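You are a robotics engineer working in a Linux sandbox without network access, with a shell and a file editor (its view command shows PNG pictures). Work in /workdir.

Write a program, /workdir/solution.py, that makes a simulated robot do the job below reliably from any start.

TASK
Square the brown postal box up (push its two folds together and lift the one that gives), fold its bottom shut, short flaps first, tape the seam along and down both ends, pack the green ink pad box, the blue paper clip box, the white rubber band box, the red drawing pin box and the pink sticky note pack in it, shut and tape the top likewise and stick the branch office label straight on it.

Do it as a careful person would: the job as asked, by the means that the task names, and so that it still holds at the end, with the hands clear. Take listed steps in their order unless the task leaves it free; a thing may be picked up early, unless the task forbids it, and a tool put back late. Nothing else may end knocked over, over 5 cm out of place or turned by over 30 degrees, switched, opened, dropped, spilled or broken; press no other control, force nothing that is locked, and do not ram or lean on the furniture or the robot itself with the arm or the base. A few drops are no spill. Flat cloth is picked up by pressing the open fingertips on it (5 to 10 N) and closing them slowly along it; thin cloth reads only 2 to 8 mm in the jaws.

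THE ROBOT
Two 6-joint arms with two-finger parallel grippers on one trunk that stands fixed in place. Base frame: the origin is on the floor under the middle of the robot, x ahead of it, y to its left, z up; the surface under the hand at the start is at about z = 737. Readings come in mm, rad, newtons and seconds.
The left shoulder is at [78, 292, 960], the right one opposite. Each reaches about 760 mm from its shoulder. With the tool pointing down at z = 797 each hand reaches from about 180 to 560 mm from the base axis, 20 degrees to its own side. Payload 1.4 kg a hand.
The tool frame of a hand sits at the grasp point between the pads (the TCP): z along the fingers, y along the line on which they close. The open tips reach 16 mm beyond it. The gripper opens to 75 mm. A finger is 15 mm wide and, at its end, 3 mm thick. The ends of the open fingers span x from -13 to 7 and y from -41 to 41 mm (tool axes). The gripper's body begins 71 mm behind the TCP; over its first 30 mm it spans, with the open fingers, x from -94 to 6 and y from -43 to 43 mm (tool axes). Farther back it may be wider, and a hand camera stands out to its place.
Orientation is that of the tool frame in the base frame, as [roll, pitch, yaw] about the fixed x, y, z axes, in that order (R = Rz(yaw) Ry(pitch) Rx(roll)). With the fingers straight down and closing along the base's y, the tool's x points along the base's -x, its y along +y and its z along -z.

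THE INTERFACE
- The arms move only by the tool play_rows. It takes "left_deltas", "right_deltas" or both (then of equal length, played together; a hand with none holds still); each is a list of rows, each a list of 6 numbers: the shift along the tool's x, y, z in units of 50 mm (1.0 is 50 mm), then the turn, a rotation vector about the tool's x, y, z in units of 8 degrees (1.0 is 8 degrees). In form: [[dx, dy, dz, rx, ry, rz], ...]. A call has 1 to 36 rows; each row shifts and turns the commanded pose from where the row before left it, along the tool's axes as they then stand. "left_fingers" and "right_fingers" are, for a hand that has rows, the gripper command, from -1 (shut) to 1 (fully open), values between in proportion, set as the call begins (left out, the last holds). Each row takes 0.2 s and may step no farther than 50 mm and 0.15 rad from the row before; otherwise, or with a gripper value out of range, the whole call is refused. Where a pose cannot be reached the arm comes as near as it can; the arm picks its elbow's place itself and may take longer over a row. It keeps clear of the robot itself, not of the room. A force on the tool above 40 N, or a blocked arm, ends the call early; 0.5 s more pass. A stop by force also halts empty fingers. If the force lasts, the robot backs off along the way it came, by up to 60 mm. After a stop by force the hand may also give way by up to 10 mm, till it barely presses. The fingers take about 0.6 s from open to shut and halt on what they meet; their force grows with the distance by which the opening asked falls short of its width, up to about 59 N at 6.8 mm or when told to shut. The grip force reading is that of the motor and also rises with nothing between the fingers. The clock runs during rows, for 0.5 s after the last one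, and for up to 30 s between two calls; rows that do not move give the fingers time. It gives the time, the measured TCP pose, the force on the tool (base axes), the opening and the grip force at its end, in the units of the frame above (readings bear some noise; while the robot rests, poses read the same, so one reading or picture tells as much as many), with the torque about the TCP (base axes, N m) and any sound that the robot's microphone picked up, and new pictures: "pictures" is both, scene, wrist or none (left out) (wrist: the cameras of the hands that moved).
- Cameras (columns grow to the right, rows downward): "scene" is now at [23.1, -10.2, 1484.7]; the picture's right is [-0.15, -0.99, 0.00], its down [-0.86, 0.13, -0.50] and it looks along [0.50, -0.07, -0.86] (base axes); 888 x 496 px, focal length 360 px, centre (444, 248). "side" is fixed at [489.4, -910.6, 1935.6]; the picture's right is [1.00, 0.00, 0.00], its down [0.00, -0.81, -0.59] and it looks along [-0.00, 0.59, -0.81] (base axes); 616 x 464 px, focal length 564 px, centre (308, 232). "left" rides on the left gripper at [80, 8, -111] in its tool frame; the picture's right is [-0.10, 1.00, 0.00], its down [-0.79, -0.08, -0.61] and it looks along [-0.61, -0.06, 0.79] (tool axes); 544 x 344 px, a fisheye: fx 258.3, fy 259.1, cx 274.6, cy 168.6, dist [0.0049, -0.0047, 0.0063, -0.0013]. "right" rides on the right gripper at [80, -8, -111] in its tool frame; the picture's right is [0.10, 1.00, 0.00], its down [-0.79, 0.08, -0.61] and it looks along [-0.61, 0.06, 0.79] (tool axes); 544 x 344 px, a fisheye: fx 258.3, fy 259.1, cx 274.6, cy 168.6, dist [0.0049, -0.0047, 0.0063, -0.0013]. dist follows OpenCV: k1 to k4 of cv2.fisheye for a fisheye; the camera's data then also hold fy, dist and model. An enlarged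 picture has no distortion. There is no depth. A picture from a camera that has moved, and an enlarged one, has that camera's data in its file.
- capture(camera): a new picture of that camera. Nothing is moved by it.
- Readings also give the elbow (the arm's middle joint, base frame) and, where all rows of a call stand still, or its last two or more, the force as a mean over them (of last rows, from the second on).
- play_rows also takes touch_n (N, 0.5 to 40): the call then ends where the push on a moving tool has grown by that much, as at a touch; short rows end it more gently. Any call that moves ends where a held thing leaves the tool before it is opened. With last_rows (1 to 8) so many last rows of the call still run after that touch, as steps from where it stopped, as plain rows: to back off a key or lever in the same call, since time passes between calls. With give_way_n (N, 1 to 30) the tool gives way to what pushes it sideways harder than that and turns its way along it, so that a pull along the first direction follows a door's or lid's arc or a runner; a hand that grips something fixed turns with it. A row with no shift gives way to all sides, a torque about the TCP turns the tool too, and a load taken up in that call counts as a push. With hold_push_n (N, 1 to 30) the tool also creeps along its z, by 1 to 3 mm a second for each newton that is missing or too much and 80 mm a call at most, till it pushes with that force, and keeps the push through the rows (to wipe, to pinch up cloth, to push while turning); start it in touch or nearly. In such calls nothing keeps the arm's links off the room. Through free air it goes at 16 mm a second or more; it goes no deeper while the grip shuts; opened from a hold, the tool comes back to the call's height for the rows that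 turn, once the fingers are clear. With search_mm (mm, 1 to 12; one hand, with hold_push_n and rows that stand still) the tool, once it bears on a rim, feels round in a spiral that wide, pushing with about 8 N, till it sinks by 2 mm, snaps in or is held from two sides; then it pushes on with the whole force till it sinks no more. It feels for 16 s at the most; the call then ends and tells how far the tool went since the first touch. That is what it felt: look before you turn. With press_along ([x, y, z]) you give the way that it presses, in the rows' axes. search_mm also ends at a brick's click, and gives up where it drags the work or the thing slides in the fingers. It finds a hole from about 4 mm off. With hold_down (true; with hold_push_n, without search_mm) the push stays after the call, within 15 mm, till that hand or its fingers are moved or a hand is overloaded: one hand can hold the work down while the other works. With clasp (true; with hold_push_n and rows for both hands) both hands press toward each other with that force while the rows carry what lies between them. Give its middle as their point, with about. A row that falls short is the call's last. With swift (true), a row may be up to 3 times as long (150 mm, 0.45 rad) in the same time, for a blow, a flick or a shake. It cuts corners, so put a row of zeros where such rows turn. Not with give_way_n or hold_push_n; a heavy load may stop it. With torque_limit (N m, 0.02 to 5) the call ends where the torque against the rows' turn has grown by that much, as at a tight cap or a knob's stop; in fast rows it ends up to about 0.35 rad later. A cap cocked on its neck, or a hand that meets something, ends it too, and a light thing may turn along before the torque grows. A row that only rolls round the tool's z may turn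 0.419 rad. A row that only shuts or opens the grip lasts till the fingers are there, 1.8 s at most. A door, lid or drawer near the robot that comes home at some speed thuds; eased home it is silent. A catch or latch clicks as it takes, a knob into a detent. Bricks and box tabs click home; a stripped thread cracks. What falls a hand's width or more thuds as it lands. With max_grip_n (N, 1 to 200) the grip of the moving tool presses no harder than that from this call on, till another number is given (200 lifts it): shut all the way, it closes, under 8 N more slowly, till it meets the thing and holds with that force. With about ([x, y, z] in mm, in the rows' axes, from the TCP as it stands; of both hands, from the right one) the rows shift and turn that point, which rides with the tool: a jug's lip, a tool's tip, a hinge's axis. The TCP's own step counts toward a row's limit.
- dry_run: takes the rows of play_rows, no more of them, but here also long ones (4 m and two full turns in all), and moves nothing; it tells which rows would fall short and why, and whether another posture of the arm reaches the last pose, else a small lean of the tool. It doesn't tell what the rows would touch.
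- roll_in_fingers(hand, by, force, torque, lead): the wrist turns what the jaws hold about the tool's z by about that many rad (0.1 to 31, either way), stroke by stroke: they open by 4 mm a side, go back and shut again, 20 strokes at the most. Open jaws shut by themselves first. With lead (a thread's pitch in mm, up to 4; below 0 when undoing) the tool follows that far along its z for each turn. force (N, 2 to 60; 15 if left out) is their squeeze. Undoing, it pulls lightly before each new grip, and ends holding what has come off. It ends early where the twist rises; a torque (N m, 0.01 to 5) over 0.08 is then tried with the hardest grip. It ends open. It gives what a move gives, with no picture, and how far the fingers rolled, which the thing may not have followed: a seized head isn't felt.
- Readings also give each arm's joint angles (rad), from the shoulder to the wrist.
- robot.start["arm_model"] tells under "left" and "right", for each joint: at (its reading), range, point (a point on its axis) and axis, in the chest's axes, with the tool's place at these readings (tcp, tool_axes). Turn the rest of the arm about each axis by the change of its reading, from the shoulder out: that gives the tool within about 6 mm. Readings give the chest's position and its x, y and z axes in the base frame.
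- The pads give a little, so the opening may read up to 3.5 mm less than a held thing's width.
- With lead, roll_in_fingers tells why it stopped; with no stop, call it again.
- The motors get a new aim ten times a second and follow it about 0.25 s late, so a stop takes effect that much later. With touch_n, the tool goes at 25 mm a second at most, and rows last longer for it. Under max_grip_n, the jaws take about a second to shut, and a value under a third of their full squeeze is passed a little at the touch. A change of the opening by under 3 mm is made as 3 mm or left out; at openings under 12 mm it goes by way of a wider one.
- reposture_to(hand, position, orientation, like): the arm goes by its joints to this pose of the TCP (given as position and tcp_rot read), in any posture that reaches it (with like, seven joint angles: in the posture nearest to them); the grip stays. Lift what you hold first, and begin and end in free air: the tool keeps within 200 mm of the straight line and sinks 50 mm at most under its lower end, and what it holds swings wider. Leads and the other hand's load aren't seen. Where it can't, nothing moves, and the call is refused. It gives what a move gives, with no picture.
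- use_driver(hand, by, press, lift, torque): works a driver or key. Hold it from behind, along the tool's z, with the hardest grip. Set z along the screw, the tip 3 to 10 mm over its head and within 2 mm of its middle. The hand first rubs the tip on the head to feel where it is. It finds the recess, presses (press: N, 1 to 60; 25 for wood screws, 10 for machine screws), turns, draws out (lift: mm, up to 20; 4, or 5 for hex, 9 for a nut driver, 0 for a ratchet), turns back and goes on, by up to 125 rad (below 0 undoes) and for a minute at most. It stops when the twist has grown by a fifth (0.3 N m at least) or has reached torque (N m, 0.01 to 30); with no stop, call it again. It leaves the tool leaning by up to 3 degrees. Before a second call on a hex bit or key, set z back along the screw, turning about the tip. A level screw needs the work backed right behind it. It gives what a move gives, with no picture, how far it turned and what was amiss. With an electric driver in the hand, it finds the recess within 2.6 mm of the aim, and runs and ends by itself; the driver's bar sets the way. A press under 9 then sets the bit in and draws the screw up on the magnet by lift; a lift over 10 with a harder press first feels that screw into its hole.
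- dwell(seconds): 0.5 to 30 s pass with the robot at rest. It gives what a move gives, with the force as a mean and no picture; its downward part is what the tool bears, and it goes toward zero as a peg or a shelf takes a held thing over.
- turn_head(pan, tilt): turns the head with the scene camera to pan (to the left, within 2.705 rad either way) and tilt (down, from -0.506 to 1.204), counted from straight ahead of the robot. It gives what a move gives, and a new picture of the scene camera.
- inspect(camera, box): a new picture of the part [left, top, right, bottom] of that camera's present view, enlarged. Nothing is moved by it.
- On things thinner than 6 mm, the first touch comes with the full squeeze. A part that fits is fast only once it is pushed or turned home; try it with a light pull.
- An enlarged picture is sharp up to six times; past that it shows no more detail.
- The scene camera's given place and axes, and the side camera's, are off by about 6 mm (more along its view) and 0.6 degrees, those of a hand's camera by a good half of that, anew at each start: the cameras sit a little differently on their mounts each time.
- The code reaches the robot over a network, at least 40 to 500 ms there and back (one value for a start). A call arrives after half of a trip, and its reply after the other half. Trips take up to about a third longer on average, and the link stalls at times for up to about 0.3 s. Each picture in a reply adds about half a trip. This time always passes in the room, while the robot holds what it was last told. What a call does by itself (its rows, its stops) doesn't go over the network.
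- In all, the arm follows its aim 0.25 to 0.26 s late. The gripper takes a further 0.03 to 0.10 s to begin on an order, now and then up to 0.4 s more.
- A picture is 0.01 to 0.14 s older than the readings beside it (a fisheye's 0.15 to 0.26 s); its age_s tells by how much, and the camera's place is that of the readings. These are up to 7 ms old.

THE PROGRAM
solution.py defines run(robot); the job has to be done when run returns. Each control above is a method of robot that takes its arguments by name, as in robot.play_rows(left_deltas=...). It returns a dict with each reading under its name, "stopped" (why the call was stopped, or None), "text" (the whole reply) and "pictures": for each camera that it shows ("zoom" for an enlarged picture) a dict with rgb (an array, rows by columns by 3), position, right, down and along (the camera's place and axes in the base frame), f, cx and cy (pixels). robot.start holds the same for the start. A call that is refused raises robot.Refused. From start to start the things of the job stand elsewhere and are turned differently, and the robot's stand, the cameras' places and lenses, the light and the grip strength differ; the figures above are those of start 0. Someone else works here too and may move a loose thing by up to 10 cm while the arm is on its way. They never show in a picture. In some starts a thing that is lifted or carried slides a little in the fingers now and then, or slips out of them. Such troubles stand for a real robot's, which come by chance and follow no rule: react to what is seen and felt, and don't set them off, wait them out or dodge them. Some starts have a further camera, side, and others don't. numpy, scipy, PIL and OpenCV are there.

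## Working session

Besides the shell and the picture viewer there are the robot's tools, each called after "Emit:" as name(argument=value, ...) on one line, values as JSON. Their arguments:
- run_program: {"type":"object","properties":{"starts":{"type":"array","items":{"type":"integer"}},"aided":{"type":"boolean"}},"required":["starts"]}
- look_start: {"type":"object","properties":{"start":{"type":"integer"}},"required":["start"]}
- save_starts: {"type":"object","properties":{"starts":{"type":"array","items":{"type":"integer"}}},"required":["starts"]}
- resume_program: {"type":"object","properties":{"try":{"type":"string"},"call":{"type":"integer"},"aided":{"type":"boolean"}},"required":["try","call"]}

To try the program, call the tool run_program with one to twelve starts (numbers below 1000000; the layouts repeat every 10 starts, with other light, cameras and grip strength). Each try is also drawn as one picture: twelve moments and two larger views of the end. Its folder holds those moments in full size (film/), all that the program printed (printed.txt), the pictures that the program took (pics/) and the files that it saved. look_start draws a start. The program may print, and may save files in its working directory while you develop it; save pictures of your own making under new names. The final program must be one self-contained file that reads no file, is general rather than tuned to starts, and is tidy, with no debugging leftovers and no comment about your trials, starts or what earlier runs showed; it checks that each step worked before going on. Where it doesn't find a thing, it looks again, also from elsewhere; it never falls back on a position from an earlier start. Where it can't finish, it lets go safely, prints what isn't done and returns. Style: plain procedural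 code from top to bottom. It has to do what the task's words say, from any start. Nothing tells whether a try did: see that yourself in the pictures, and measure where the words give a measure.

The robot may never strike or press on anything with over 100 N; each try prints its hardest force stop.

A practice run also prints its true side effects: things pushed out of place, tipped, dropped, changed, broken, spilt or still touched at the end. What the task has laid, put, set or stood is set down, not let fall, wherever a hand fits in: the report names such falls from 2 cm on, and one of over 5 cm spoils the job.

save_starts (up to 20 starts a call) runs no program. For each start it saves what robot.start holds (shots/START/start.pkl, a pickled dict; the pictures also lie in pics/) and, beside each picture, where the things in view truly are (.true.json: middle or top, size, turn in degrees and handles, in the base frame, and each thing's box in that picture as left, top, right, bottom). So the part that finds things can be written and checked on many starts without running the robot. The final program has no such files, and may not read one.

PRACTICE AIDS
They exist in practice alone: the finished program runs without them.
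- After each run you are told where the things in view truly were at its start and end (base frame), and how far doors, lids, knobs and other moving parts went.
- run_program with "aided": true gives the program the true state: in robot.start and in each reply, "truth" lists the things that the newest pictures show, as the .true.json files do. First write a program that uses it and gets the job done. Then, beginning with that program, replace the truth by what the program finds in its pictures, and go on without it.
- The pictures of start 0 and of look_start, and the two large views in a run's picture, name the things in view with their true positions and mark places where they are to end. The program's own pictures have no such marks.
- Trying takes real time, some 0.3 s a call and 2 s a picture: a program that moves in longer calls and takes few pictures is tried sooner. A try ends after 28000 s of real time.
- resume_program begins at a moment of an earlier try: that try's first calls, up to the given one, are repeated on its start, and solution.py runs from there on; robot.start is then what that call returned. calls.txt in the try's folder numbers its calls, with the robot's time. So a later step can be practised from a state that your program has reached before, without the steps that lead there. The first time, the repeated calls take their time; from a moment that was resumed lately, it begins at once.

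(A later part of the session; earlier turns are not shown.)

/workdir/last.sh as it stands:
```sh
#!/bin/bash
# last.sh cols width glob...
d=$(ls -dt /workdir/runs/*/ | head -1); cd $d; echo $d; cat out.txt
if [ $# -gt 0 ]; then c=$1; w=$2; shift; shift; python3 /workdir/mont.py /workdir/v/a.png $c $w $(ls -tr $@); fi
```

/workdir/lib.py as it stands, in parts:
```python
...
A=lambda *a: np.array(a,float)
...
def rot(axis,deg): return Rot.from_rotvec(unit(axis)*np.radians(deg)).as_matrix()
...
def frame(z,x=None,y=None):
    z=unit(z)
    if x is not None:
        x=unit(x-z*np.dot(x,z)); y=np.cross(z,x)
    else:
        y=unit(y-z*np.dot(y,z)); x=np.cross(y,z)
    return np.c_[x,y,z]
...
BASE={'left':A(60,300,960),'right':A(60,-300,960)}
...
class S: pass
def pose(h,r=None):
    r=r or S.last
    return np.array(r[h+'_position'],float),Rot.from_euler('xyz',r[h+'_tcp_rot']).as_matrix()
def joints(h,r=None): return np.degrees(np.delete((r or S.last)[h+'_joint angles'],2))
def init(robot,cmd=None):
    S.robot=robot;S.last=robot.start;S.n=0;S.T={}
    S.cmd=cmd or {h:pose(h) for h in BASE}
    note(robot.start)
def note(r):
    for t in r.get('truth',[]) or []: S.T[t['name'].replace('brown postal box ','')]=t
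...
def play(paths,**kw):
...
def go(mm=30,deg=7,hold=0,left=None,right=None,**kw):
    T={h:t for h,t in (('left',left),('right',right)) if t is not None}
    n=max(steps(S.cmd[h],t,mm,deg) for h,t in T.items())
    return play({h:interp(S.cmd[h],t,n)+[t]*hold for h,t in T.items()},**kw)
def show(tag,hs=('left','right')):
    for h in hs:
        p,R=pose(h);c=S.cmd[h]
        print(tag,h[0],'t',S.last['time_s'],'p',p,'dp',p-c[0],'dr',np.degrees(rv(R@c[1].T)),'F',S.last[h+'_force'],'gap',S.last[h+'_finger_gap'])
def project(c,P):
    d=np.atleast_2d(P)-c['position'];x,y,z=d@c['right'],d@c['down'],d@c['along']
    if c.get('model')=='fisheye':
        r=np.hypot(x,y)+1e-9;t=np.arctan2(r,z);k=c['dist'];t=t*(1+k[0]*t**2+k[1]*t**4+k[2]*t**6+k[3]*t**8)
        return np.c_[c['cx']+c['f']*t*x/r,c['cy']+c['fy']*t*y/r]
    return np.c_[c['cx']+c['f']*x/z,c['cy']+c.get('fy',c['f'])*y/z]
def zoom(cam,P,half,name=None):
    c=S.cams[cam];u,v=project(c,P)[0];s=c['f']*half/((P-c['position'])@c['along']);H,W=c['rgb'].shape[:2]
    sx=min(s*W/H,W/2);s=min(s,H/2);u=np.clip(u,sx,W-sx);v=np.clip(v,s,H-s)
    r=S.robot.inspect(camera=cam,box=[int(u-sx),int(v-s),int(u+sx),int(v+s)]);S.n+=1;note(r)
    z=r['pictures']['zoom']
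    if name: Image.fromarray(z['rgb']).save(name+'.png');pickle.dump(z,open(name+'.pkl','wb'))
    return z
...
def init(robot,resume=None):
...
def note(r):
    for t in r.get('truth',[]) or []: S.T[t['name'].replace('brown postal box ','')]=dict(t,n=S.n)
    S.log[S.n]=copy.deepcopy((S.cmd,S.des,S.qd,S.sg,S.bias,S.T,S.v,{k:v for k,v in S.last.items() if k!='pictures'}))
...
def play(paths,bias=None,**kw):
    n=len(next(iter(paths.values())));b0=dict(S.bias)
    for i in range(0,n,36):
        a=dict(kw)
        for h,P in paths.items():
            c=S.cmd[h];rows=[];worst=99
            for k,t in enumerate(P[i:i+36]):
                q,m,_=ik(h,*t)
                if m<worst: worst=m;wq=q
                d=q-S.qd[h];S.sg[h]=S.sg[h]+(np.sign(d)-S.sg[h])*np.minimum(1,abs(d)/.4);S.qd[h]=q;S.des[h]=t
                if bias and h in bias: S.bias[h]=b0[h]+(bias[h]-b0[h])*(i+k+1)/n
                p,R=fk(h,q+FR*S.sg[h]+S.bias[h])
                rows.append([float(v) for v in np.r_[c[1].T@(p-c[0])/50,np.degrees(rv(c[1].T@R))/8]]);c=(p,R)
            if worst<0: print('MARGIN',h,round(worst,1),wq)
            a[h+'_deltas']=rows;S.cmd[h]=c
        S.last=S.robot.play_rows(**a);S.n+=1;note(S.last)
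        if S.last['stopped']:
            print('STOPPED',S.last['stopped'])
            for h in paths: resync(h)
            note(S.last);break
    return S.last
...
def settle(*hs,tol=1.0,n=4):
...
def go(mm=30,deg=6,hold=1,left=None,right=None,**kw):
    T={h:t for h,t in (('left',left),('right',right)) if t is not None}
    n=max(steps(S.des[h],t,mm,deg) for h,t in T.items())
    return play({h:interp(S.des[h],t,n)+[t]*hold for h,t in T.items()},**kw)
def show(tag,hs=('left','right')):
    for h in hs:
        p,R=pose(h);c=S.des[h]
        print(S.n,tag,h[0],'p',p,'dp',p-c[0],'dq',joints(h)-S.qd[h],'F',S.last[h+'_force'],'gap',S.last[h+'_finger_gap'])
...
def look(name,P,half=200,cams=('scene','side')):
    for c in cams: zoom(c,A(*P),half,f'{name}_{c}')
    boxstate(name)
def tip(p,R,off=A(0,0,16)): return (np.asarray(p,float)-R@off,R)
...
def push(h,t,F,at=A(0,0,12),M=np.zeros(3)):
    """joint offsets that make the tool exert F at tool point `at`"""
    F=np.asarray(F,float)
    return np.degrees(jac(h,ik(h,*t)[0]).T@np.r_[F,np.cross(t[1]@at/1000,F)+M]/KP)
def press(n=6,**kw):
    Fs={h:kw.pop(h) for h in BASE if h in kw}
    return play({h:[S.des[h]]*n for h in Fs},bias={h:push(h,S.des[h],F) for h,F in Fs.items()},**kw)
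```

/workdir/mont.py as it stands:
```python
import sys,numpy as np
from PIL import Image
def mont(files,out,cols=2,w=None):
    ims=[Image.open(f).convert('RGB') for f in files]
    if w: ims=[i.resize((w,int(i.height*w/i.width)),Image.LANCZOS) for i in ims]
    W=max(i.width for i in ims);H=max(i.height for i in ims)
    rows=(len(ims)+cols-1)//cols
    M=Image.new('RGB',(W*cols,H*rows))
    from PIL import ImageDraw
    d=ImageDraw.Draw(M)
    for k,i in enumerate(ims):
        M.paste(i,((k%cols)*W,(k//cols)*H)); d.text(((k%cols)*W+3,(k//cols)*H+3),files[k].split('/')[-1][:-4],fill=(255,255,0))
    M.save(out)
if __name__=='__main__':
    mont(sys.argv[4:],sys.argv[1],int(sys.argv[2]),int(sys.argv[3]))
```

Emit:
resume_program(try="008_start6", call=46, aided=true)

```text
start 6: the program ran to its end; ended at 104 s after 14 calls; force stops 0; side effects: post carton right is still touched; picture: runs/009_start6/film.png
truly, at the start (base frame, mm): brown postal box middle [453.0, 29.0, 744.0], turned -87.0 degrees; green ink pad box middle [482.0, 236.0, 761.0], turned 87.0 degrees; brown postal box inside top [413.0, 27.0, 820.0], turned -87.0 degrees; blue paper clip box middle [592.0, 231.0, 763.0], turned 87.0 degrees; white rubber band box middle [418.0, 329.0, 765.0], turned 87.0 degrees; red drawing pin box middle [600.0, 320.0, 764.0], turned 87.0 degrees; pink sticky note pack middle [512.0, 324.0, 766.0], turned 87.0 degrees; branch office label middle [492.0, -503.0, 817.0], turned -90.0 degrees; brown postal box back bottom flap middle [377.0, -125.0, 753.0], turned to 0.0 degrees (shut 90.0, open 0.0); brown postal box right bottom flap middle [383.0, -160.0, 746.0], turned to -0.0 degrees (shut 90.0, open 0.0); goods board middle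 [506.0, 280.0, 746.0], turned 87.0 degrees; brown postal box front bottom flap middle [369.0, 25.0, 744.0], turned to 0.0 degrees (shut 90.0, open 0.0); brown postal box left bottom flap middle [371.0, 60.0, 750.0], turned to 0.0 degrees (shut 90.0, open 0.0); brown postal box back wall middle [461.0, -120.0, 753.0], turned to 178.0 degrees (shut 90.0, open 0.0); brown postal box right wall middle [463.0, -156.0, 746.0], turned to 2.0 degrees (shut 90.0, open 0.0); brown postal box left wall middle [451.0, 64.0, 750.0], turned to 2.0 degrees (shut 90.0, open 0.0)
truly, at the end (base frame, mm): brown postal box middle [454.0, 13.0, 744.0], turned -85.0 degrees; green ink pad box middle [481.0, 243.0, 761.0], turned 87.0 degrees; brown postal box inside top [415.0, 10.0, 820.0], turned -85.0 degrees; blue paper clip box middle [592.0, 231.0, 763.0], turned 87.0 degrees; white rubber band box middle [418.0, 329.0, 765.0], turned 87.0 degrees; red drawing pin box middle [600.0, 320.0, 764.0], turned 87.0 degrees; pink sticky note pack middle [512.0, 324.0, 766.0], turned 87.0 degrees; branch office label middle [492.0, -503.0, 817.0], turned -90.0 degrees; brown postal box right wall middle [467.0, -133.0, 811.0], turned to 62.1 degrees (shut 90.0, open 0.0); goods board middle [506.0, 280.0, 746.0], turned 87.0 degrees; brown postal box right bottom flap middle [387.0, -139.0, 811.0], turned to -0.0 degrees (shut 90.0, open 0.0); brown postal box back wall middle [460.0, -56.0, 880.0], turned to 117.9 degrees (shut 90.0, open 0.0); brown postal box right top flap middle [547.0, -126.0, 811.0], turned to 0.2 degrees (shut 90.0, open 0.0); brown postal box back bottom flap middle [377.0, -63.0, 880.0], turned to 0.0 degrees (shut 90.0, open 0.0); brown postal box back top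 flap middle [544.0, -49.0, 880.0], turned to 0.0 degrees (shut 90.0, open 0.0); brown postal box left wall middle [448.0, 90.0, 813.0], turned to 62.1 degrees (shut 90.0, open 0.0)
truly, parts that move: brown postal box back bottom flap turns from 90 (shut) to 0 (open) degrees: 0 at the start, 0 to 0 on the way, 0 at the end; brown postal box right bottom flap turns from 90 (shut) to 0 (open) degrees: -0 at the start, -0 to -0 on the way, -0 at the end; brown postal box front bottom flap turns from 90 (shut) to 0 (open) degrees: 0 at the start, 0 to 0 on the way, -0 at the end; brown postal box left bottom flap turns from 90 (shut) to 0 (open) degrees: 0 at the start, 0 to 0 on the way, 0 at the end; brown postal box back wall turns from 90 (shut) to 0 (open) degrees: 178 at the start, 45 to 178 on the way, 117.9 at the end; brown postal box right wall turns from 90 (shut) to 0 (open) degrees: 2 at the start, 2 to 135 on the way, 62.1 at the end; brown postal box left wall turns from 90 (shut) to 0 (open) degrees: 2 at the start, 2 to 135 on the way, 62.1 at the end; brown postal box left top flap turns from 90 (shut) to 0 (open) degrees: 0 at the start, 0 to 0 on the way, 0 at the end
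```

```bash
cd /workdir; ./last.sh 3 400 '*_[ws]*.png'
```

```text
/workdir/runs/009_start6/
49 back inside [407.0, 44.0, 824.0] -86.0  rbf=0 lbf=0 bw=156 rw=23 lw=23 rtf=0 ltf=0
51 again inside [408.0, 42.0, 825.0] -86.0  rbf=0 lbf=0 bw=88 rw=91 lw=91 rtf=0 ltf=0 btf=0
52 p l p [446.  168.4 757.3] dp [ 0.4 -1.4  8.7] dq [-0.1 -1.   0.3  0.5 -1.1  0.7] F [-0.8, 1.3, 5.1] gap 0.0
52 p r p [457.1 -72.6 907.7] dp [-1.5  4.7  9.6] dq [ 0.1 -0.5 -0.2  0.3 -1.9  0.6] F [2.2, -1.4, 7.4] gap 0.0
54 free inside [408.0, 45.0, 820.0] -85.0  rbf=0 lbf=0 bw=90 rw=89 lw=89 rtf=0 ltf=0
55 arc110 r p [452.  -16.6 898.5] dp [-4.  12.2  8.9] dq [ 1.  -0.2 -0.4 -0.6 -2.3  0.3] F [-2.3, 0.4, 5.4] gap 0.0
56 c110 inside [408.0, 45.0, 820.0] -85.0  rbf=0 lbf=0 bw=68 rw=112 lw=112 rtf=0 ltf=0
57 arc130 r p [448.4  21.7 867.9] dp [-5.4  7.9  3. ] dq [ 0.9  0.  -0.2 -0.2 -1.2 -0.2] F [-4.2, -3.1, 6.4] gap 0.0
58 c130 inside [411.0, 30.0, 820.0] -85.0  rbf=0 lbf=0 bw=45 rw=135 lw=135 rtf=0 ltf=0
60 back2 inside [415.0, 7.0, 820.0] -85.0  bbf=0 rbf=0 lbf=0 bw=116 rw=63 lw=63 rtf=0 ltf=0 btf=0
calls 60
```

View /workdir/v/a.png

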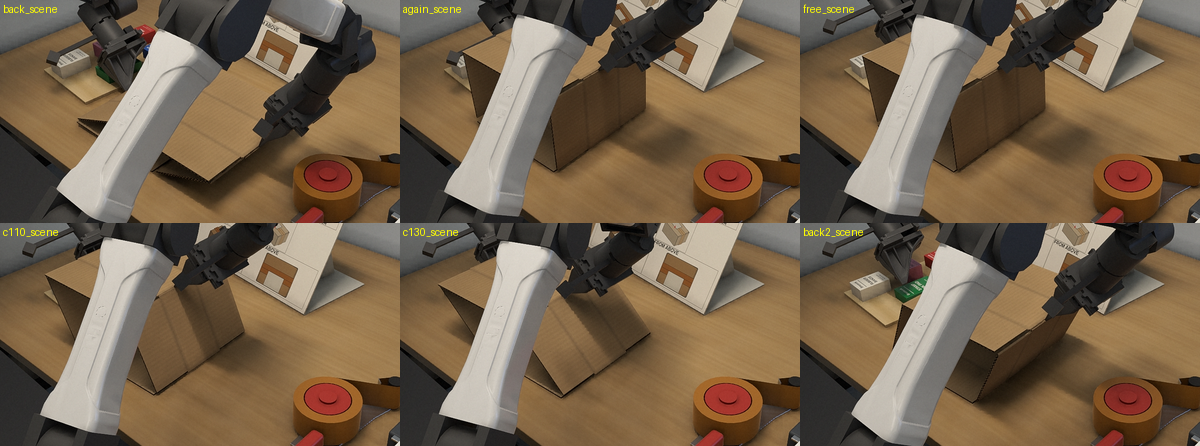

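```bash
cd /workdir; cat > exp.py <<'E'
from lib import *
def run(robot):
    init(robot,('009_start6',60))
    L,P,u,w=[S.v[k] for k in 'LPuw']
    def at(a,r=0):
        t=.4+.4*min(a,90)/90-.5*max(a-120,0)/60;RR=frame(-Z*np.cos(t)-u*np.sin(t),x=-w)
        return tip(P+3*Z+(150+r)*(u*np.cos(np.radians(a))+Z*np.sin(np.radians(a))),RR)
    P=P+33*u
    play({'right':[at(a,0) for a in np.linspace(62,35,8)[1:]]});look('free135',P+50*Z,cams=['scene'])
    play({'right':[at(a,-8) for a in np.linspace(35,90,12)[1:]]},bias={'right':push('right',at(90),-8*Z)});look('again',P+50*Z,cams=['scene'])
E
cat > exp.py <<'E'
from lib import *
def run(robot):
    init(robot,('009_start6',58))
    L,P,u,w=[S.v[k] for k in 'LPuw']
    def at(a,r=0):
        t=.4+.4*min(a,90)/90-.5*max(a-130,0)/60;RR=frame(-Z*np.cos(t)-u*np.sin(t),x=-w)
        return tip(P+3*Z+(150+r)*(u*np.cos(np.radians(a))+Z*np.sin(np.radians(a))),RR)
    a0=130
    for a1 in (150,170):
        play({'right':[at(a,-8) for a in np.linspace(a0,a1,8)[1:]]});show(f'arc{a1}',['right']);look(f'c{a1}',P+50*Z,cams=['scene']);a0=a1
    play({'right':[at(a,30*(a0-a)/(a0-100)) for a in np.linspace(a0,100,12)[1:]]},bias={'right':np.zeros(6)});look('back2',P+50*Z)
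E
```

```text
(no output)
```

Emit:
resume_program(try="009_start6", call=58, aided=true)

```text
start 6: the program ran to its end; ended at 109 s after 7 calls; force stops 0; side effects: none; picture: runs/010_start6/film.png
truly, at the start (base frame, mm): brown postal box middle [453.0, 29.0, 744.0], turned -87.0 degrees; green ink pad box middle [482.0, 236.0, 761.0], turned 87.0 degrees; brown postal box inside top [413.0, 27.0, 820.0], turned -87.0 degrees; blue paper clip box middle [592.0, 231.0, 763.0], turned 87.0 degrees; white rubber band box middle [418.0, 329.0, 765.0], turned 87.0 degrees; red drawing pin box middle [600.0, 320.0, 764.0], turned 87.0 degrees; pink sticky note pack middle [512.0, 324.0, 766.0], turned 87.0 degrees; branch office label middle [492.0, -503.0, 817.0], turned -90.0 degrees; brown postal box back bottom flap middle [377.0, -125.0, 753.0], turned to 0.0 degrees (shut 90.0, open 0.0); brown postal box right bottom flap middle [383.0, -160.0, 746.0], turned to -0.0 degrees (shut 90.0, open 0.0); goods board middle [506.0, 280.0, 746.0], turned 87.0 degrees; brown postal box front bottom flap middle [369.0, 25.0, 744.0], turned to 0.0 degrees (shut 90.0, open 0.0); brown postal box left bottom flap middle [371.0, 60.0, 750.0], turned to 0.0 degrees (shut 90.0, open 0.0); brown postal box back wall middle [461.0, -120.0, 753.0], turned to 178.0 degrees (shut 90.0, open 0.0); brown postal box right wall middle [463.0, -156.0, 746.0], turned to 2.0 degrees (shut 90.0, open 0.0); brown postal box left wall middle [451.0, 64.0, 750.0], turned to 2.0 degrees (shut 90.0, open 0.0)
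truly, at the end (base frame, mm): brown postal box middle [455.0, 48.0, 744.0], turned -87.0 degrees; green ink pad box middle [481.0, 243.0, 761.0], turned 87.0 degrees; blue paper clip box middle [592.0, 232.0, 763.0], turned 87.0 degrees; white rubber band box middle [418.0, 329.0, 765.0], turned 87.0 degrees; red drawing pin box middle [600.0, 320.0, 764.0], turned 87.0 degrees; pink sticky note pack middle [512.0, 324.0, 766.0], turned 87.0 degrees; branch office label middle [492.0, -503.0, 817.0], turned -90.0 degrees; brown postal box left wall middle [448.0, 160.0, 820.0], turned to 90.2 degrees (shut 90.0, open 0.0); goods board middle [506.0, 280.0, 746.0], turned 87.0 degrees; brown postal box back wall middle [454.0, 49.0, 897.0], turned to 89.8 degrees (shut 90.0, open 0.0); brown postal box right wall middle [461.0, -63.0, 821.0], turned to 90.2 degrees (shut 90.0, open 0.0); brown postal box left top flap middle [528.0, 163.0, 820.0], turned to 1.4 degrees (shut 90.0, open 0.0); brown postal box left bottom flap middle [369.0, 156.0, 820.0], turned to 0.0 degrees (shut 90.0, open 0.0); brown postal box right bottom flap middle [381.0, -68.0, 820.0], turned to -0.0 degrees (shut 90.0, open 0.0); brown postal box back bottom flap middle [371.0, 44.0, 897.0], turned to 0.0 degrees (shut 90.0, open 0.0); brown postal box right top flap middle [540.0, -59.0, 820.0], turned to 0.2 degrees (shut 90.0, open 0.0)
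truly, parts that move: brown postal box back bottom flap turns from 90 (shut) to 0 (open) degrees: 0 at the start, 0 to 0 on the way, 0 at the end; brown postal box right bottom flap turns from 90 (shut) to 0 (open) degrees: -0 at the start, -0 to -0 on the way, -0 at the end; brown postal box front bottom flap turns from 90 (shut) to 0 (open) degrees: 0 at the start, 0 to 0 on the way, 0 at the end; brown postal box left bottom flap turns from 90 (shut) to 0 (open) degrees: 0 at the start, 0 to 0 on the way, 0 at the end; brown postal box back wall turns from 90 (shut) to 0 (open) degrees: 178 at the start, 45 to 178 on the way, 89.8 at the end; brown postal box right wall turns from 90 (shut) to 0 (open) degrees: 2 at the start, 2 to 135 on the way, 90.2 at the end; brown postal box left wall turns from 90 (shut) to 0 (open) degrees: 2 at the start, 2 to 135 on the way, 90.2 at the end; brown postal box left top flap turns from 90 (shut) to 0 (open) degrees: 0 at the start, 0 to 2.6 on the way, 1.4 at the end
```

```bash
cd /workdir; ./last.sh 4 400 '*_[ws]*.png'
```

```text
/workdir/runs/010_start6/
59 arc150 r p [455.   43.1 867.6] dp [ 3.  -4.4 38.7] dq [-1.6 -3.5 -0.3  2.4 -4.3 -0.3] F [-4.5, -11.8, 15.9] gap 0.0
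60 c150 inside [419.0, 47.0, 820.0] -85.0  rbf=0 lbf=0 bw=45 rw=135 lw=135 rtf=0 ltf=1
61 arc170 r p [457.5  56.9 866.3] dp [ 6.5 -9.7 82.4] dq [-3.  -7.4 -1.9  7.3 -7.  -0.9] F [-4.1, -16.7, 27.1] gap 0.0
62 c170 inside [422.0, 58.0, 820.0] -86.0  rbf=0 lbf=0 bw=45 rw=135 lw=135 rtf=0 ltf=2 btf=0
65 back2 inside [415.0, 46.0, 820.0] -87.0  bbf=0 rbf=0 lbf=0 bw=89 rw=90 lw=90 rtf=0 ltf=1 btf=0
calls 65
```

View /workdir/v/a.png

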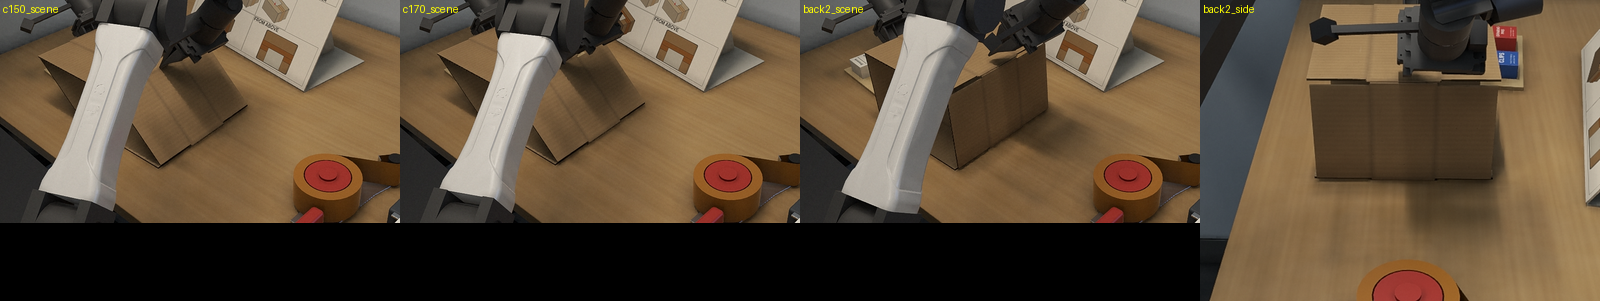

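```bash
cd /workdir
cat > exp.py <<'E'
from lib import *
def run(robot):
    init(robot,('010_start6',65))
    u=rot(Z,-87)@X;w=np.cross(Z,u)
    C=A(454,49,899)
    RL=frame(-Z+.3*u,x=-u)
    p,R=S.des['right'];go(right=(p+150*u+30*Z,R));p,R=S.des['left'];go(left=(p+150*Z,R))
    go(left=tip(C-60*u+40*Z+20*w,RL));go(10,left=tip(C-60*u+20*w,RL));press(left=-8*Z)
    def arc(H,d0,d1,r,Rf,a0,a1):
        return [tip(H+r*(d0*np.cos(np.radians(a))+d1*np.sin(np.radians(a))),Rf(a)) for a in np.linspace(a0,a1,int(abs(a1-a0)/9)+2)[1:]]
    for name,H,d0,d1,Rf in (('r',A(419,-64,815),-w,-u,lambda a:frame(w*(.5+a/100)-u*.8-.35*Z,x=u+w)),('b',C-45*w+40*u-4*Z,-w,-Z,lambda a:frame(w*(.3+a/130)-u*.4-Z*.8,x=-w-Z))):
        t=arc(H,d0,d1,55,Rf,-30,-30)[0]
        go(right=(t[0]+60*u+(name=='b')*(-60*w),t[1]));go(right=t)
        for a1 in (90,135):
            play({'right':arc(H,d0,d1,55,Rf,-30 if a1==90 else 0,a1)});show(f'{name}{a1}',['right']);look(f'{name}{a1}',H,cams=['scene'])
            play({'right':arc(H,d0,d1,55,Rf,a1,0)});look(f'{name}{a1}rel',H,cams=['scene'])
        play({'right':arc(H,d0,d1,55,Rf,0,-30)});p,R=S.des['right'];go(right=(p+130*Z,R))
E
```

```text
(no output)
```

Emit:
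resume_program(try="010_start6", call=65, aided=true)

```text
start 6: the program ran to its end; ended at 169 s after 29 calls; force stops 0; side effects: post carton back bottom is still touched; picture: runs/011_start6/film.png
truly, at the start (base frame, mm): brown postal box middle [453.0, 29.0, 744.0], turned -87.0 degrees; green ink pad box middle [482.0, 236.0, 761.0], turned 87.0 degrees; brown postal box inside top [413.0, 27.0, 820.0], turned -87.0 degrees; blue paper clip box middle [592.0, 231.0, 763.0], turned 87.0 degrees; white rubber band box middle [418.0, 329.0, 765.0], turned 87.0 degrees; red drawing pin box middle [600.0, 320.0, 764.0], turned 87.0 degrees; pink sticky note pack middle [512.0, 324.0, 766.0], turned 87.0 degrees; branch office label middle [492.0, -503.0, 817.0], turned -90.0 degrees; brown postal box back bottom flap middle [377.0, -125.0, 753.0], turned to 0.0 degrees (shut 90.0, open 0.0); brown postal box right bottom flap middle [383.0, -160.0, 746.0], turned to -0.0 degrees (shut 90.0, open 0.0); goods board middle [506.0, 280.0, 746.0], turned 87.0 degrees; brown postal box front bottom flap middle [369.0, 25.0, 744.0], turned to 0.0 degrees (shut 90.0, open 0.0); brown postal box left bottom flap middle [371.0, 60.0, 750.0], turned to 0.0 degrees (shut 90.0, open 0.0); brown postal box back wall middle [461.0, -120.0, 753.0], turned to 178.0 degrees (shut 90.0, open 0.0); brown postal box right wall middle [463.0, -156.0, 746.0], turned to 2.0 degrees (shut 90.0, open 0.0); brown postal box left wall middle [451.0, 64.0, 750.0], turned to 2.0 degrees (shut 90.0, open 0.0)
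truly, at the end (base frame, mm): brown postal box middle [599.0, 35.0, 744.0], turned -77.0 degrees; green ink pad box middle [484.0, 251.0, 761.0], turned 89.0 degrees; brown postal box inside top [561.0, 26.0, 821.0], turned -77.0 degrees; blue paper clip box middle [595.0, 245.0, 763.0], turned 90.0 degrees; white rubber band box middle [417.0, 333.0, 765.0], turned 91.0 degrees; red drawing pin box middle [599.0, 334.0, 764.0], turned 90.0 degrees; pink sticky note pack middle [511.0, 334.0, 766.0], turned 90.0 degrees; branch office label middle [492.0, -503.0, 817.0], turned -90.0 degrees; brown postal box back bottom flap middle [506.0, 70.0, 886.0], turned to 2.1 degrees (shut 90.0, open 0.0); brown postal box left bottom flap middle [490.0, 154.0, 815.0], turned to -1.5 degrees (shut 90.0, open 0.0); brown postal box back wall middle [587.0, 89.0, 887.0], turned to 68.4 degrees (shut 90.0, open 0.0); brown postal box left wall middle [568.0, 171.0, 815.0], turned to 111.6 degrees (shut 90.0, open 0.0); brown postal box right bottom flap middle [539.0, -60.0, 815.0], turned to 8.7 degrees (shut 90.0, open 0.0); brown postal box front bottom flap middle [517.0, 16.0, 744.0], turned to -1.0 degrees (shut 90.0, open 0.0); brown postal box back top flap middle [669.0, 107.0, 886.0], turned to -0.1 degrees (shut 90.0, open 0.0); brown postal box left top flap middle [646.0, 188.0, 815.0], turned to 1.3 degrees (shut 90.0, open 0.0)
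truly, parts that move: brown postal box back bottom flap turns from 90 (shut) to 0 (open) degrees: 0 at the start, 0 to 6.6 on the way, 2.1 at the end; brown postal box right bottom flap turns from 90 (shut) to 0 (open) degrees: -0 at the start, -0 to 28.6 on the way, 8.7 at the end; brown postal box front bottom flap turns from 90 (shut) to 0 (open) degrees: 0 at the start, -5 to 0.4 on the way, -1 at the end; brown postal box left bottom flap turns from 90 (shut) to 0 (open) degrees: 0 at the start, -2.8 to 0 on the way, -1.5 at the end; brown postal box back wall turns from 90 (shut) to 0 (open) degrees: 178 at the start, 45 to 178 on the way, 68.4 at the end; brown postal box right wall turns from 90 (shut) to 0 (open) degrees: 2 at the start, 2 to 135 on the way, 112 at the end; brown postal box left wall turns from 90 (shut) to 0 (open) degrees: 2 at the start, 2 to 135 on the way, 111.6 at the end; brown postal box left top flap turns from 90 (shut) to 0 (open) degrees: 0 at the start, 0 to 5 on the way, 1.3 at the end
```

```bash
cd /workdir; ./last.sh 4 400 '*_[ws]*.png'
```

```text
/workdir/runs/011_start6/
MARGIN right -25.6 [  -1.5   24.2  149.2  -14.6   24.8 -143.6]
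MARGIN right -11.5 [   5.6   25.   152.8  -31.7   28.1 -129.5]
MARGIN right -12.4 [  45.    48.3  159.3 -100.4   87.2  -90.9]
73 r90 r p [430.3 -37.9 809.7] dp [ 27.3 -20.4  -8.7] dq [ -4.  -14.6  -5.7  37.7   2.   14.8] F [-5.8, -6.0, 2.6] gap 0.0
74 r90 inside [415.0, 46.0, 820.0] -87.0  bbf=0 rbf=28 fbf=0 lbf=0 bw=84 rw=95 lw=95 ltf=5 btf=0
MARGIN right -12.4 [  43.    47.6  160.6 -100.4   83.3  -91.5]
76 r90rel inside [415.0, 46.0, 820.0] -87.0  bbf=0 rbf=11 fbf=0 lbf=0 bw=85 rw=95 lw=95 ltf=3 btf=0
MARGIN right -12.4 [  43.3   47.7  160.5 -100.4   83.9  -91.4]
77 r135 r p [466.8 -44.4 809.4] dp [ 25.1 -14.3  -8.3] dq [ -2.9 -12.5  -5.6  34.8   2.3  14.5] F [-4.7, -2.2, 4.1] gap 0.0
78 r135 inside [415.0, 46.0, 820.0] -87.0  bbf=0 rbf=27 fbf=-1 lbf=0 bw=83 rw=96 lw=96 rtf=0 ltf=3 btf=0
MARGIN right -12.4 [  43.3   47.7  160.5 -100.4   83.9  -91.4]
80 r135rel inside [415.0, 46.0, 820.0] -87.0  bbf=0 rbf=12 fbf=0 lbf=0 bw=83 rw=96 lw=96 rtf=0 ltf=2 btf=0
MARGIN right -0.6 [  12.6   26.9  154.2  -44.5   32.5 -118.6]
MARGIN right -0.6 [  12.6   18.4  154.2  -35.9   32.5 -118.6]
85 b90 r p [448.1   9.5 871.1] dp [48.6  8.2 21.5] dq [ -6.8   6.8 -23.8  27.4  -8.2  10.4] F [-1.4, 1.1, 3.2] gap 0.0
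86 b90 inside [538.0, 23.0, 824.0] -78.0  bbf=6 rbf=9 fbf=-4 lbf=-2 bw=45 rw=135 lw=135 ltf=2 btf=0
88 b90rel inside [535.0, 22.0, 821.0] -79.0  bbf=1 rbf=8 fbf=-1 lbf=-1 bw=67 rw=135 lw=112 ltf=1 btf=0
89 b135 r p [471.4 -16.3 845.7] dp [ 34.5 -20.4 -18.4] dq [ -7.    7.8 -21.4  31.7  -5.3  10.7] F [-5.0, -1.7, 0.6] gap 0.0
90 b135 inside [561.0, 26.0, 822.0] -77.0  bbf=2 rbf=8 fbf=-1 lbf=-1 bw=68 rw=112 lw=112 ltf=1 btf=0
92 b135rel inside [561.0, 26.0, 821.0] -77.0  bbf=2 rbf=8 fbf=-1 lbf=-1 bw=68 rw=112 lw=111 ltf=1 btf=0
calls 94
```

View /workdir/v/a.png

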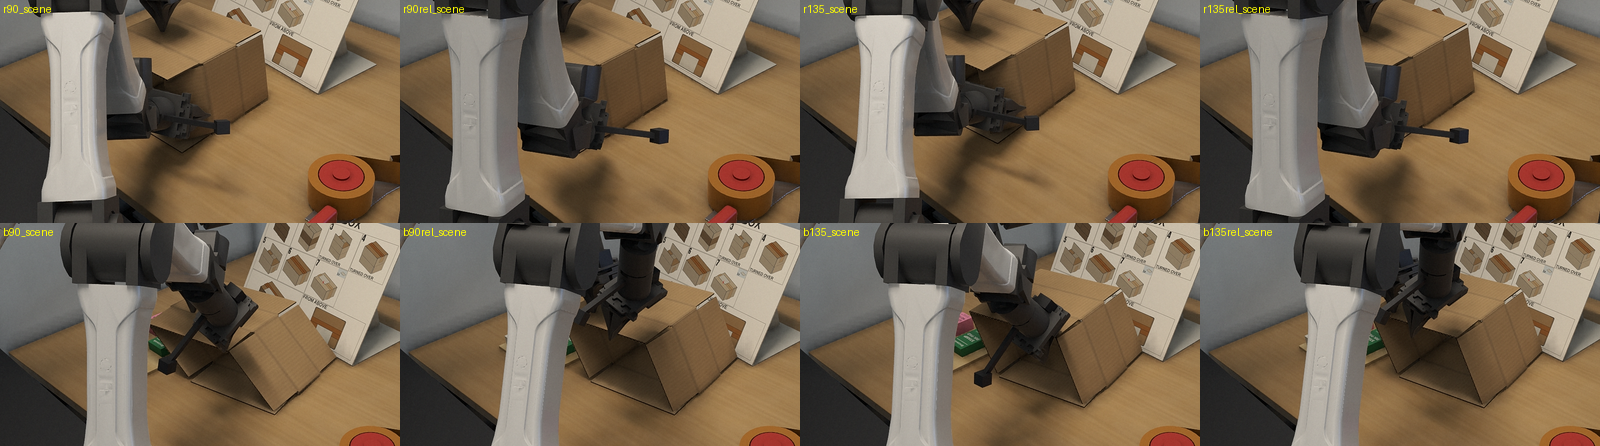

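```bash
cd /workdir; cat >> lib.py <<'E'
def wzoom(h,P,half,name=None):
    c=dict(S.cams[h]);p,R=pose(h)
    if 'mount' not in S.v: S.v['mount']={}
    p0,R0=pose(h,S.log[0][7])
    for k in('right','down','along'): c[k]=R@R0.T@c[k]
    c['position']=p+R@R0.T@(c['position']-p0)
    u,v=project(c,P)[0];s=c['f']*half/np.linalg.norm(P-c['position']);H,W=c['rgb'].shape[:2]
    sx=min(s*W/H,W/2);s=min(s,H/2);u=np.clip(u,sx,W-sx);v=np.clip(v,s,H-s)
    r=S.robot.inspect(camera=h,box=[int(u-sx),int(v-s),int(u+sx),int(v+s)]);S.n+=1;note(r)
    z=r['pictures']['zoom']
    if name: Image.fromarray(z['rgb']).save(name+'.png');pickle.dump(dict(z,tool=pose(h)),open(name+'.pkl','wb'))
    return z
def rectify(c,O,ex,ey,xr,yr,s=3,grid=20):
    import cv2
    xs=np.arange(xr[0],xr[1],1/s);ys=np.arange(yr[1],yr[0],-1/s);gx,gy=np.meshgrid(xs,ys)
    uv=project(c,O+gx.reshape(-1,1)*ex+gy.reshape(-1,1)*ey).reshape(*gx.shape,2).astype(np.float32)
    im=cv2.remap(c['rgb'],uv[...,0],uv[...,1],cv2.INTER_LINEAR)
    if grid:
      for x in range(int(np.ceil(xr[0]/grid))*grid,int(xr[1]),grid):
        for y in range(int(np.ceil(yr[0]/grid))*grid,int(yr[1]),grid):
            cv2.circle(im,(int((x-xr[0])*s),int((yr[1]-y)*s)),1,(0,255,255),-1)
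        cv2.putText(im,str(x),(int((x-xr[0])*s)-8,10),0,.35,(255,255,255))
      for y in range(int(np.ceil(yr[0]/grid))*grid,int(yr[1]),grid): cv2.putText(im,str(y),(0,int((yr[1]-y)*s)+3),0,.35,(255,255,255))
    return im
E
cat > exp.py <<'E'
from lib import *
def run(robot):
    init(robot)
    G=A(447,-336,780)
    go(right=(A(530,-336,950),frame(A(.1,0,-1),x=-X)));settle('right');wzoom('right',G+A(120,-20,0),50,'g1');
    go(right=(A(440,-270,1000),frame(A(0,0,-1),x=-Y)));settle('right');wzoom('right',G,110,'g2')
    go(right=(A(540,-240,850),frame(A(0,0,-1),x=Y)));settle('right');wzoom('right',G+A(120,-20,-10),50,'g3')
    go(right=(A(420,-230,830),frame(A(0,-.3,-1),x=Y)));settle('right');wzoom('right',G+A(-70,0,-10),70,'g4')
    print(S.T['red tape gun'],S.T['label feeder'])
E
```

```text
(no output)
```

Emit:
run_program(starts=[6], aided=true)

```text
start 6: the program ran to its end; ended at 5 s after 4 calls; force stops 0; side effects: none; picture: runs/012_start6/film.png
truly, at the start (base frame, mm): brown postal box middle [453.0, 29.0, 744.0], turned -87.0 degrees; green ink pad box middle [482.0, 236.0, 761.0], turned 87.0 degrees; brown postal box inside top [413.0, 27.0, 820.0], turned -87.0 degrees; blue paper clip box middle [592.0, 231.0, 763.0], turned 87.0 degrees; white rubber band box middle [418.0, 329.0, 765.0], turned 87.0 degrees; red drawing pin box middle [600.0, 320.0, 764.0], turned 87.0 degrees; pink sticky note pack middle [512.0, 324.0, 766.0], turned 87.0 degrees; branch office label middle [492.0, -503.0, 817.0], turned -90.0 degrees; brown postal box back bottom flap middle [377.0, -125.0, 753.0], turned to 0.0 degrees (shut 90.0, open 0.0); brown postal box right bottom flap middle [383.0, -160.0, 746.0], turned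 to -0.0 degrees (shut 90.0, open 0.0); goods board middle [506.0, 280.0, 746.0], turned 87.0 degrees; brown postal box front bottom flap middle [369.0, 25.0, 744.0], turned to 0.0 degrees (shut 90.0, open 0.0); brown postal box left bottom flap middle [371.0, 60.0, 750.0], turned to 0.0 degrees (shut 90.0, open 0.0); brown postal box back wall middle [461.0, -120.0, 753.0], turned to 178.0 degrees (shut 90.0, open 0.0); brown postal box right wall middle [463.0, -156.0, 746.0], turned to 2.0 degrees (shut 90.0, open 0.0); brown postal box left wall middle [451.0, 64.0, 750.0], turned to 2.0 degrees (shut 90.0, open 0.0)
truly, at the end (base frame, mm): brown postal box middle [453.0, 29.0, 744.0], turned -87.0 degrees; green ink pad box middle [482.0, 236.0, 761.0], turned 87.0 degrees; brown postal box inside top [413.0, 27.0, 820.0], turned -87.0 degrees; blue paper clip box middle [592.0, 231.0, 763.0], turned 87.0 degrees; white rubber band box middle [418.0, 329.0, 765.0], turned 87.0 degrees; red drawing pin box middle [600.0, 320.0, 764.0], turned 87.0 degrees; pink sticky note pack middle [512.0, 324.0, 766.0], turned 87.0 degrees; branch office label middle [492.0, -503.0, 817.0], turned -90.0 degrees; red tape gun middle [447.0, -336.0, 771.0], turned 2.0 degrees; brown postal box right wall middle [463.0, -156.0, 746.0], turned to 2.0 degrees (shut 90.0, open 0.0); brown postal box right bottom flap middle [383.0, -160.0, 746.0], turned to -0.0 degrees (shut 90.0, open 0.0); brown postal box right top flap middle [543.0, -151.0, 746.0], turned to -0.0 degrees (shut 90.0, open 0.0); brown postal box back wall middle [461.0, -120.0, 753.0], turned to 178.0 degrees (shut 90.0, open 0.0); label feeder middle [518.0, -503.0, 779.0], turned -90.0 degrees; brown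 postal box back bottom flap middle [377.0, -125.0, 753.0], turned to 0.0 degrees (shut 90.0, open 0.0); brown postal box back top flap middle [545.0, -116.0, 753.0], turned to 0.0 degrees (shut 90.0, open 0.0)
truly, parts that move: brown postal box back bottom flap turns from 90 (shut) to 0 (open) degrees: 0 at the start, 0 to 0 on the way, 0 at the end; brown postal box right bottom flap turns from 90 (shut) to 0 (open) degrees: -0 at the start, -0 to -0 on the way, -0 at the end; brown postal box front bottom flap turns from 90 (shut) to 0 (open) degrees: 0 at the start, 0 to 0 on the way, 0 at the end; brown postal box left bottom flap turns from 90 (shut) to 0 (open) degrees: 0 at the start, 0 to 0 on the way, 0 at the end; brown postal box back wall turns from 90 (shut) to 0 (open) degrees: 178 at the start, 178 to 178 on the way, 178 at the end; brown postal box right wall turns from 90 (shut) to 0 (open) degrees: 2 at the start, 2 to 2 on the way, 2 at the end; brown postal box left wall turns from 90 (shut) to 0 (open) degrees: 2 at the start, 2 to 2 on the way, 2 at the end; brown postal box right top flap turns from 90 (shut) to 0 (open) degrees: -0 at the start, -0 to -0 on the way, -0 at the end
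```

```bash
cd /workdir; d=$(ls -dt runs/*/|head -1); python3 -c "
from lib import *
R=rot(Z,2);ld=lambda n:pickle.load(open('$d'+n+'.pkl','rb'))
Image.fromarray(rectify(ld('g1'),A(447,-336,797),R[:,0],R[:,1],(40,180),(-70,30),5,10)).save('$d/r1.png')
Image.fromarray(rectify(ld('g2'),A(447,-336,795),R[:,0],R[:,1],(-175,175),(-90,90),2)).save('$d/r2.png')
"; ./last.sh 3 650 'g?.png' 'r?.png'
```

```text
/workdir/runs/012_start6/
MARGIN right -8.9 [-4.1 63.6 13.8 96.9 89.6 -4.1]
MARGIN right -8.9 [-4.1 63.6 13.8 96.9 89.6 -4.1]
MARGIN right -8.9 [-4.1 63.6 13.8 96.9 89.6 -4.1]
MARGIN right -8.9 [-4.1 63.6 13.8 96.9 89.6 -4.1]
Traceback (most recent call last):
  File "solution.py", line 6, in run
    try: exp.run(robot)
         ~~~~~~~^^^^^^^
  File "/workdir/exp.py", line 5, in run
    go(right=(A(530,-336,950),frame(A(.1,0,-1),x=-X)));settle('right');wzoom('right',G+A(120,-20,0),50,'g1');
                                                       ~~~~~~^^^^^^^^^
  File "/workdir/lib.py", line 151, in settle
    play({h:[S.des[h]]*2 for h in todo})
    ~~~~^^^^^^^^^^^^^^^^^^^^^^^^^^^^^^^^
  File "/workdir/lib.py", line 135, in play
    S.last=S.robot.play_rows(**a);S.n+=1;note(S.last)
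           ~~~~~~~~~~~~~~~~~^^^^^
Refused: row 1 steps farther than a row can; nothing moved
calls 3Traceback (most recent call last):
  File "<string>", line 4, in <module>
    Image.fromarray(rectify(ld('g1'),A(447,-336,797),R[:,0],R[:,1],(40,180),(-70,30),5,10)).save('runs/012_start6//r1.png')
                            ~~^^^^^^
  File "<string>", line 3, in <lambda>
    R=rot(Z,2);ld=lambda n:pickle.load(open('runs/012_start6/'+n+'.pkl','rb'))
                                       ~~~~^^^^^^^^^^^^^^^^^^^^^^^^^^^^^^^^^^
FileNotFoundError: [Errno 2] No such file or directory: 'runs/012_start6/g1.pkl'
ls: cannot access 'g?.png': No such file or directory
ls: cannot access 'r?.png': No such file or directory
Traceback (most recent call last):
  File "/workdir/mont.py", line 15, in <module>
    mont(sys.argv[4:],sys.argv[1],int(sys.argv[2]),int(sys.argv[3]))
    ~~~~^^^^^^^^^^^^^^^^^^^^^^^^^^^^^^^^^^^^^^^^^^^^^^^^^^^^^^^^^^^^
  File "/workdir/mont.py", line 6, in mont
    W=max(i.width for i in ims);H=max(i.height for i in ims)
ValueError: max() iterable argument is empty
```

View /workdir/v/a.png

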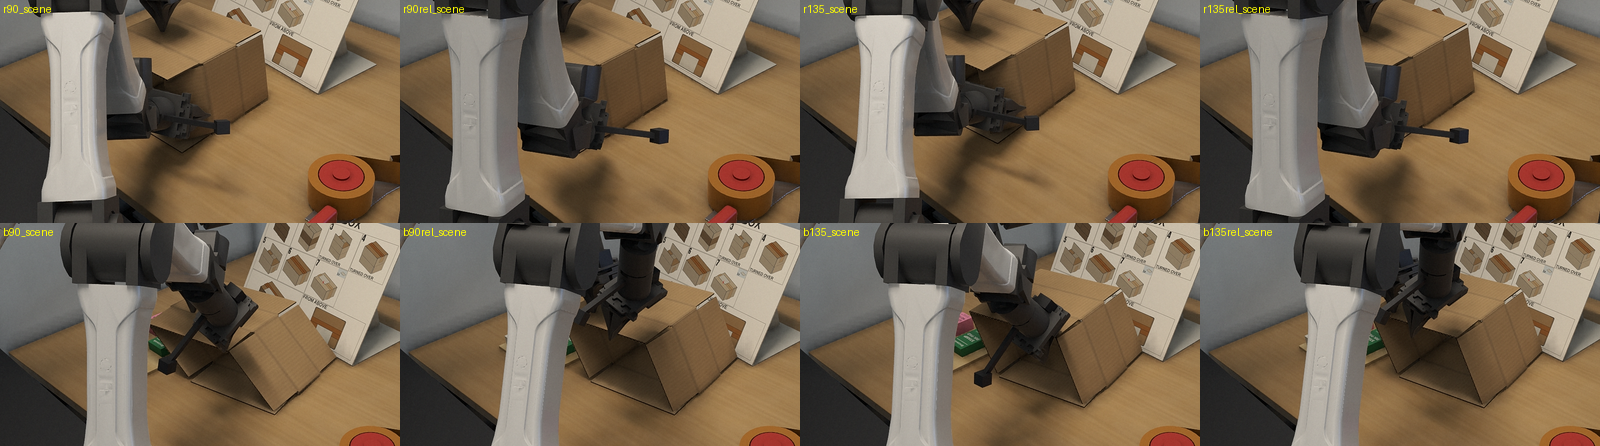

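```bash
cd /workdir; cat > mock.py <<'E'
"""kinematic stand-in: python3 mock.py  -> runs exp.py, prints only MARGIN lines/errors"""
import os,sys,io,contextlib,traceback
sys.path.insert(0,'/workdir');os.makedirs('/tmp/mock',exist_ok=True);os.chdir('/tmp/mock')
from lib import *
import exp
class Rb:
    start=pickle.load(open('/workdir/shots/6/start.pkl','rb'))
    def play_rows(s,**k):
        r=dict(S.last,stopped=None)
        for h in BASE:
            if h+'_deltas' in k:
                d=np.array(k[h+'_deltas'])
                if np.linalg.norm(d[:,:3],axis=1).max()>1 or np.linalg.norm(d[:,3:],axis=1).max()>1.07: print('MARGIN step too long',S.n)
                r[h+'_position']=S.des[h][0];r[h+'_tcp_rot']=Rot.from_matrix(S.des[h][1]).as_euler('xyz');r[h+'_joint angles']=np.insert(np.radians(S.qd[h]),2,0)
        r['pictures']=s.start['pictures'];r['truth']=[]
        return r
    def inspect(s,camera,box): return {'pictures':{'zoom':dict(s.start['pictures'][camera],rgb=np.zeros((4,4,3),np.uint8))}}
    def capture(s,camera): return {'pictures':s.start['pictures']}
    def dwell(s,seconds): return S.last
f=io.StringIO()
with contextlib.redirect_stdout(f):
    try: exp.run(Rb())
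    except Exception: traceback.print_exc()
print('\n'.join(l for l in f.getvalue().split('\n') if 'MARGIN' in l or len(sys.argv)>1));print('mock calls',S.n)
E
sed -i "s/if worst<0: print('MARGIN',h,/if worst<0: print('MARGIN',S.n+1,h,/" lib.py
cat > exp.py <<'E'
from lib import *
def run(robot):
    init(robot)
    G=A(447,-336,780)
    go(right=(A(500,-336,900),frame(A(.1,0,-1),x=-X)));settle('right');wzoom('right',G+A(120,-20,0),50,'g1');
    go(right=(A(440,-270,960),frame(A(0.1,0,-1),x=-Y)));settle('right');wzoom('right',G,110,'g2')
    go(right=(A(570,-330,880),frame(A(0.2,0,-1),x=-Y)));settle('right');wzoom('right',G+A(120,-20,0),50,'g5')
    go(right=(A(500,-336,880),frame(A(.1,0,-1),x=-X)))
    go(right=(A(540,-270,830),frame(A(0.1,0,-1),x=Y)));settle('right');wzoom('right',G+A(120,-20,-10),50,'g3')
    go(right=(A(400,-250,830),frame(A(0,-.3,-1),x=Y)));settle('right');wzoom('right',G+A(-70,0,-10),70,'g4')
    print(S.T.get('red tape gun'),S.T.get('label feeder'))
E
python3 mock.py
```

```text
mock calls 11
```

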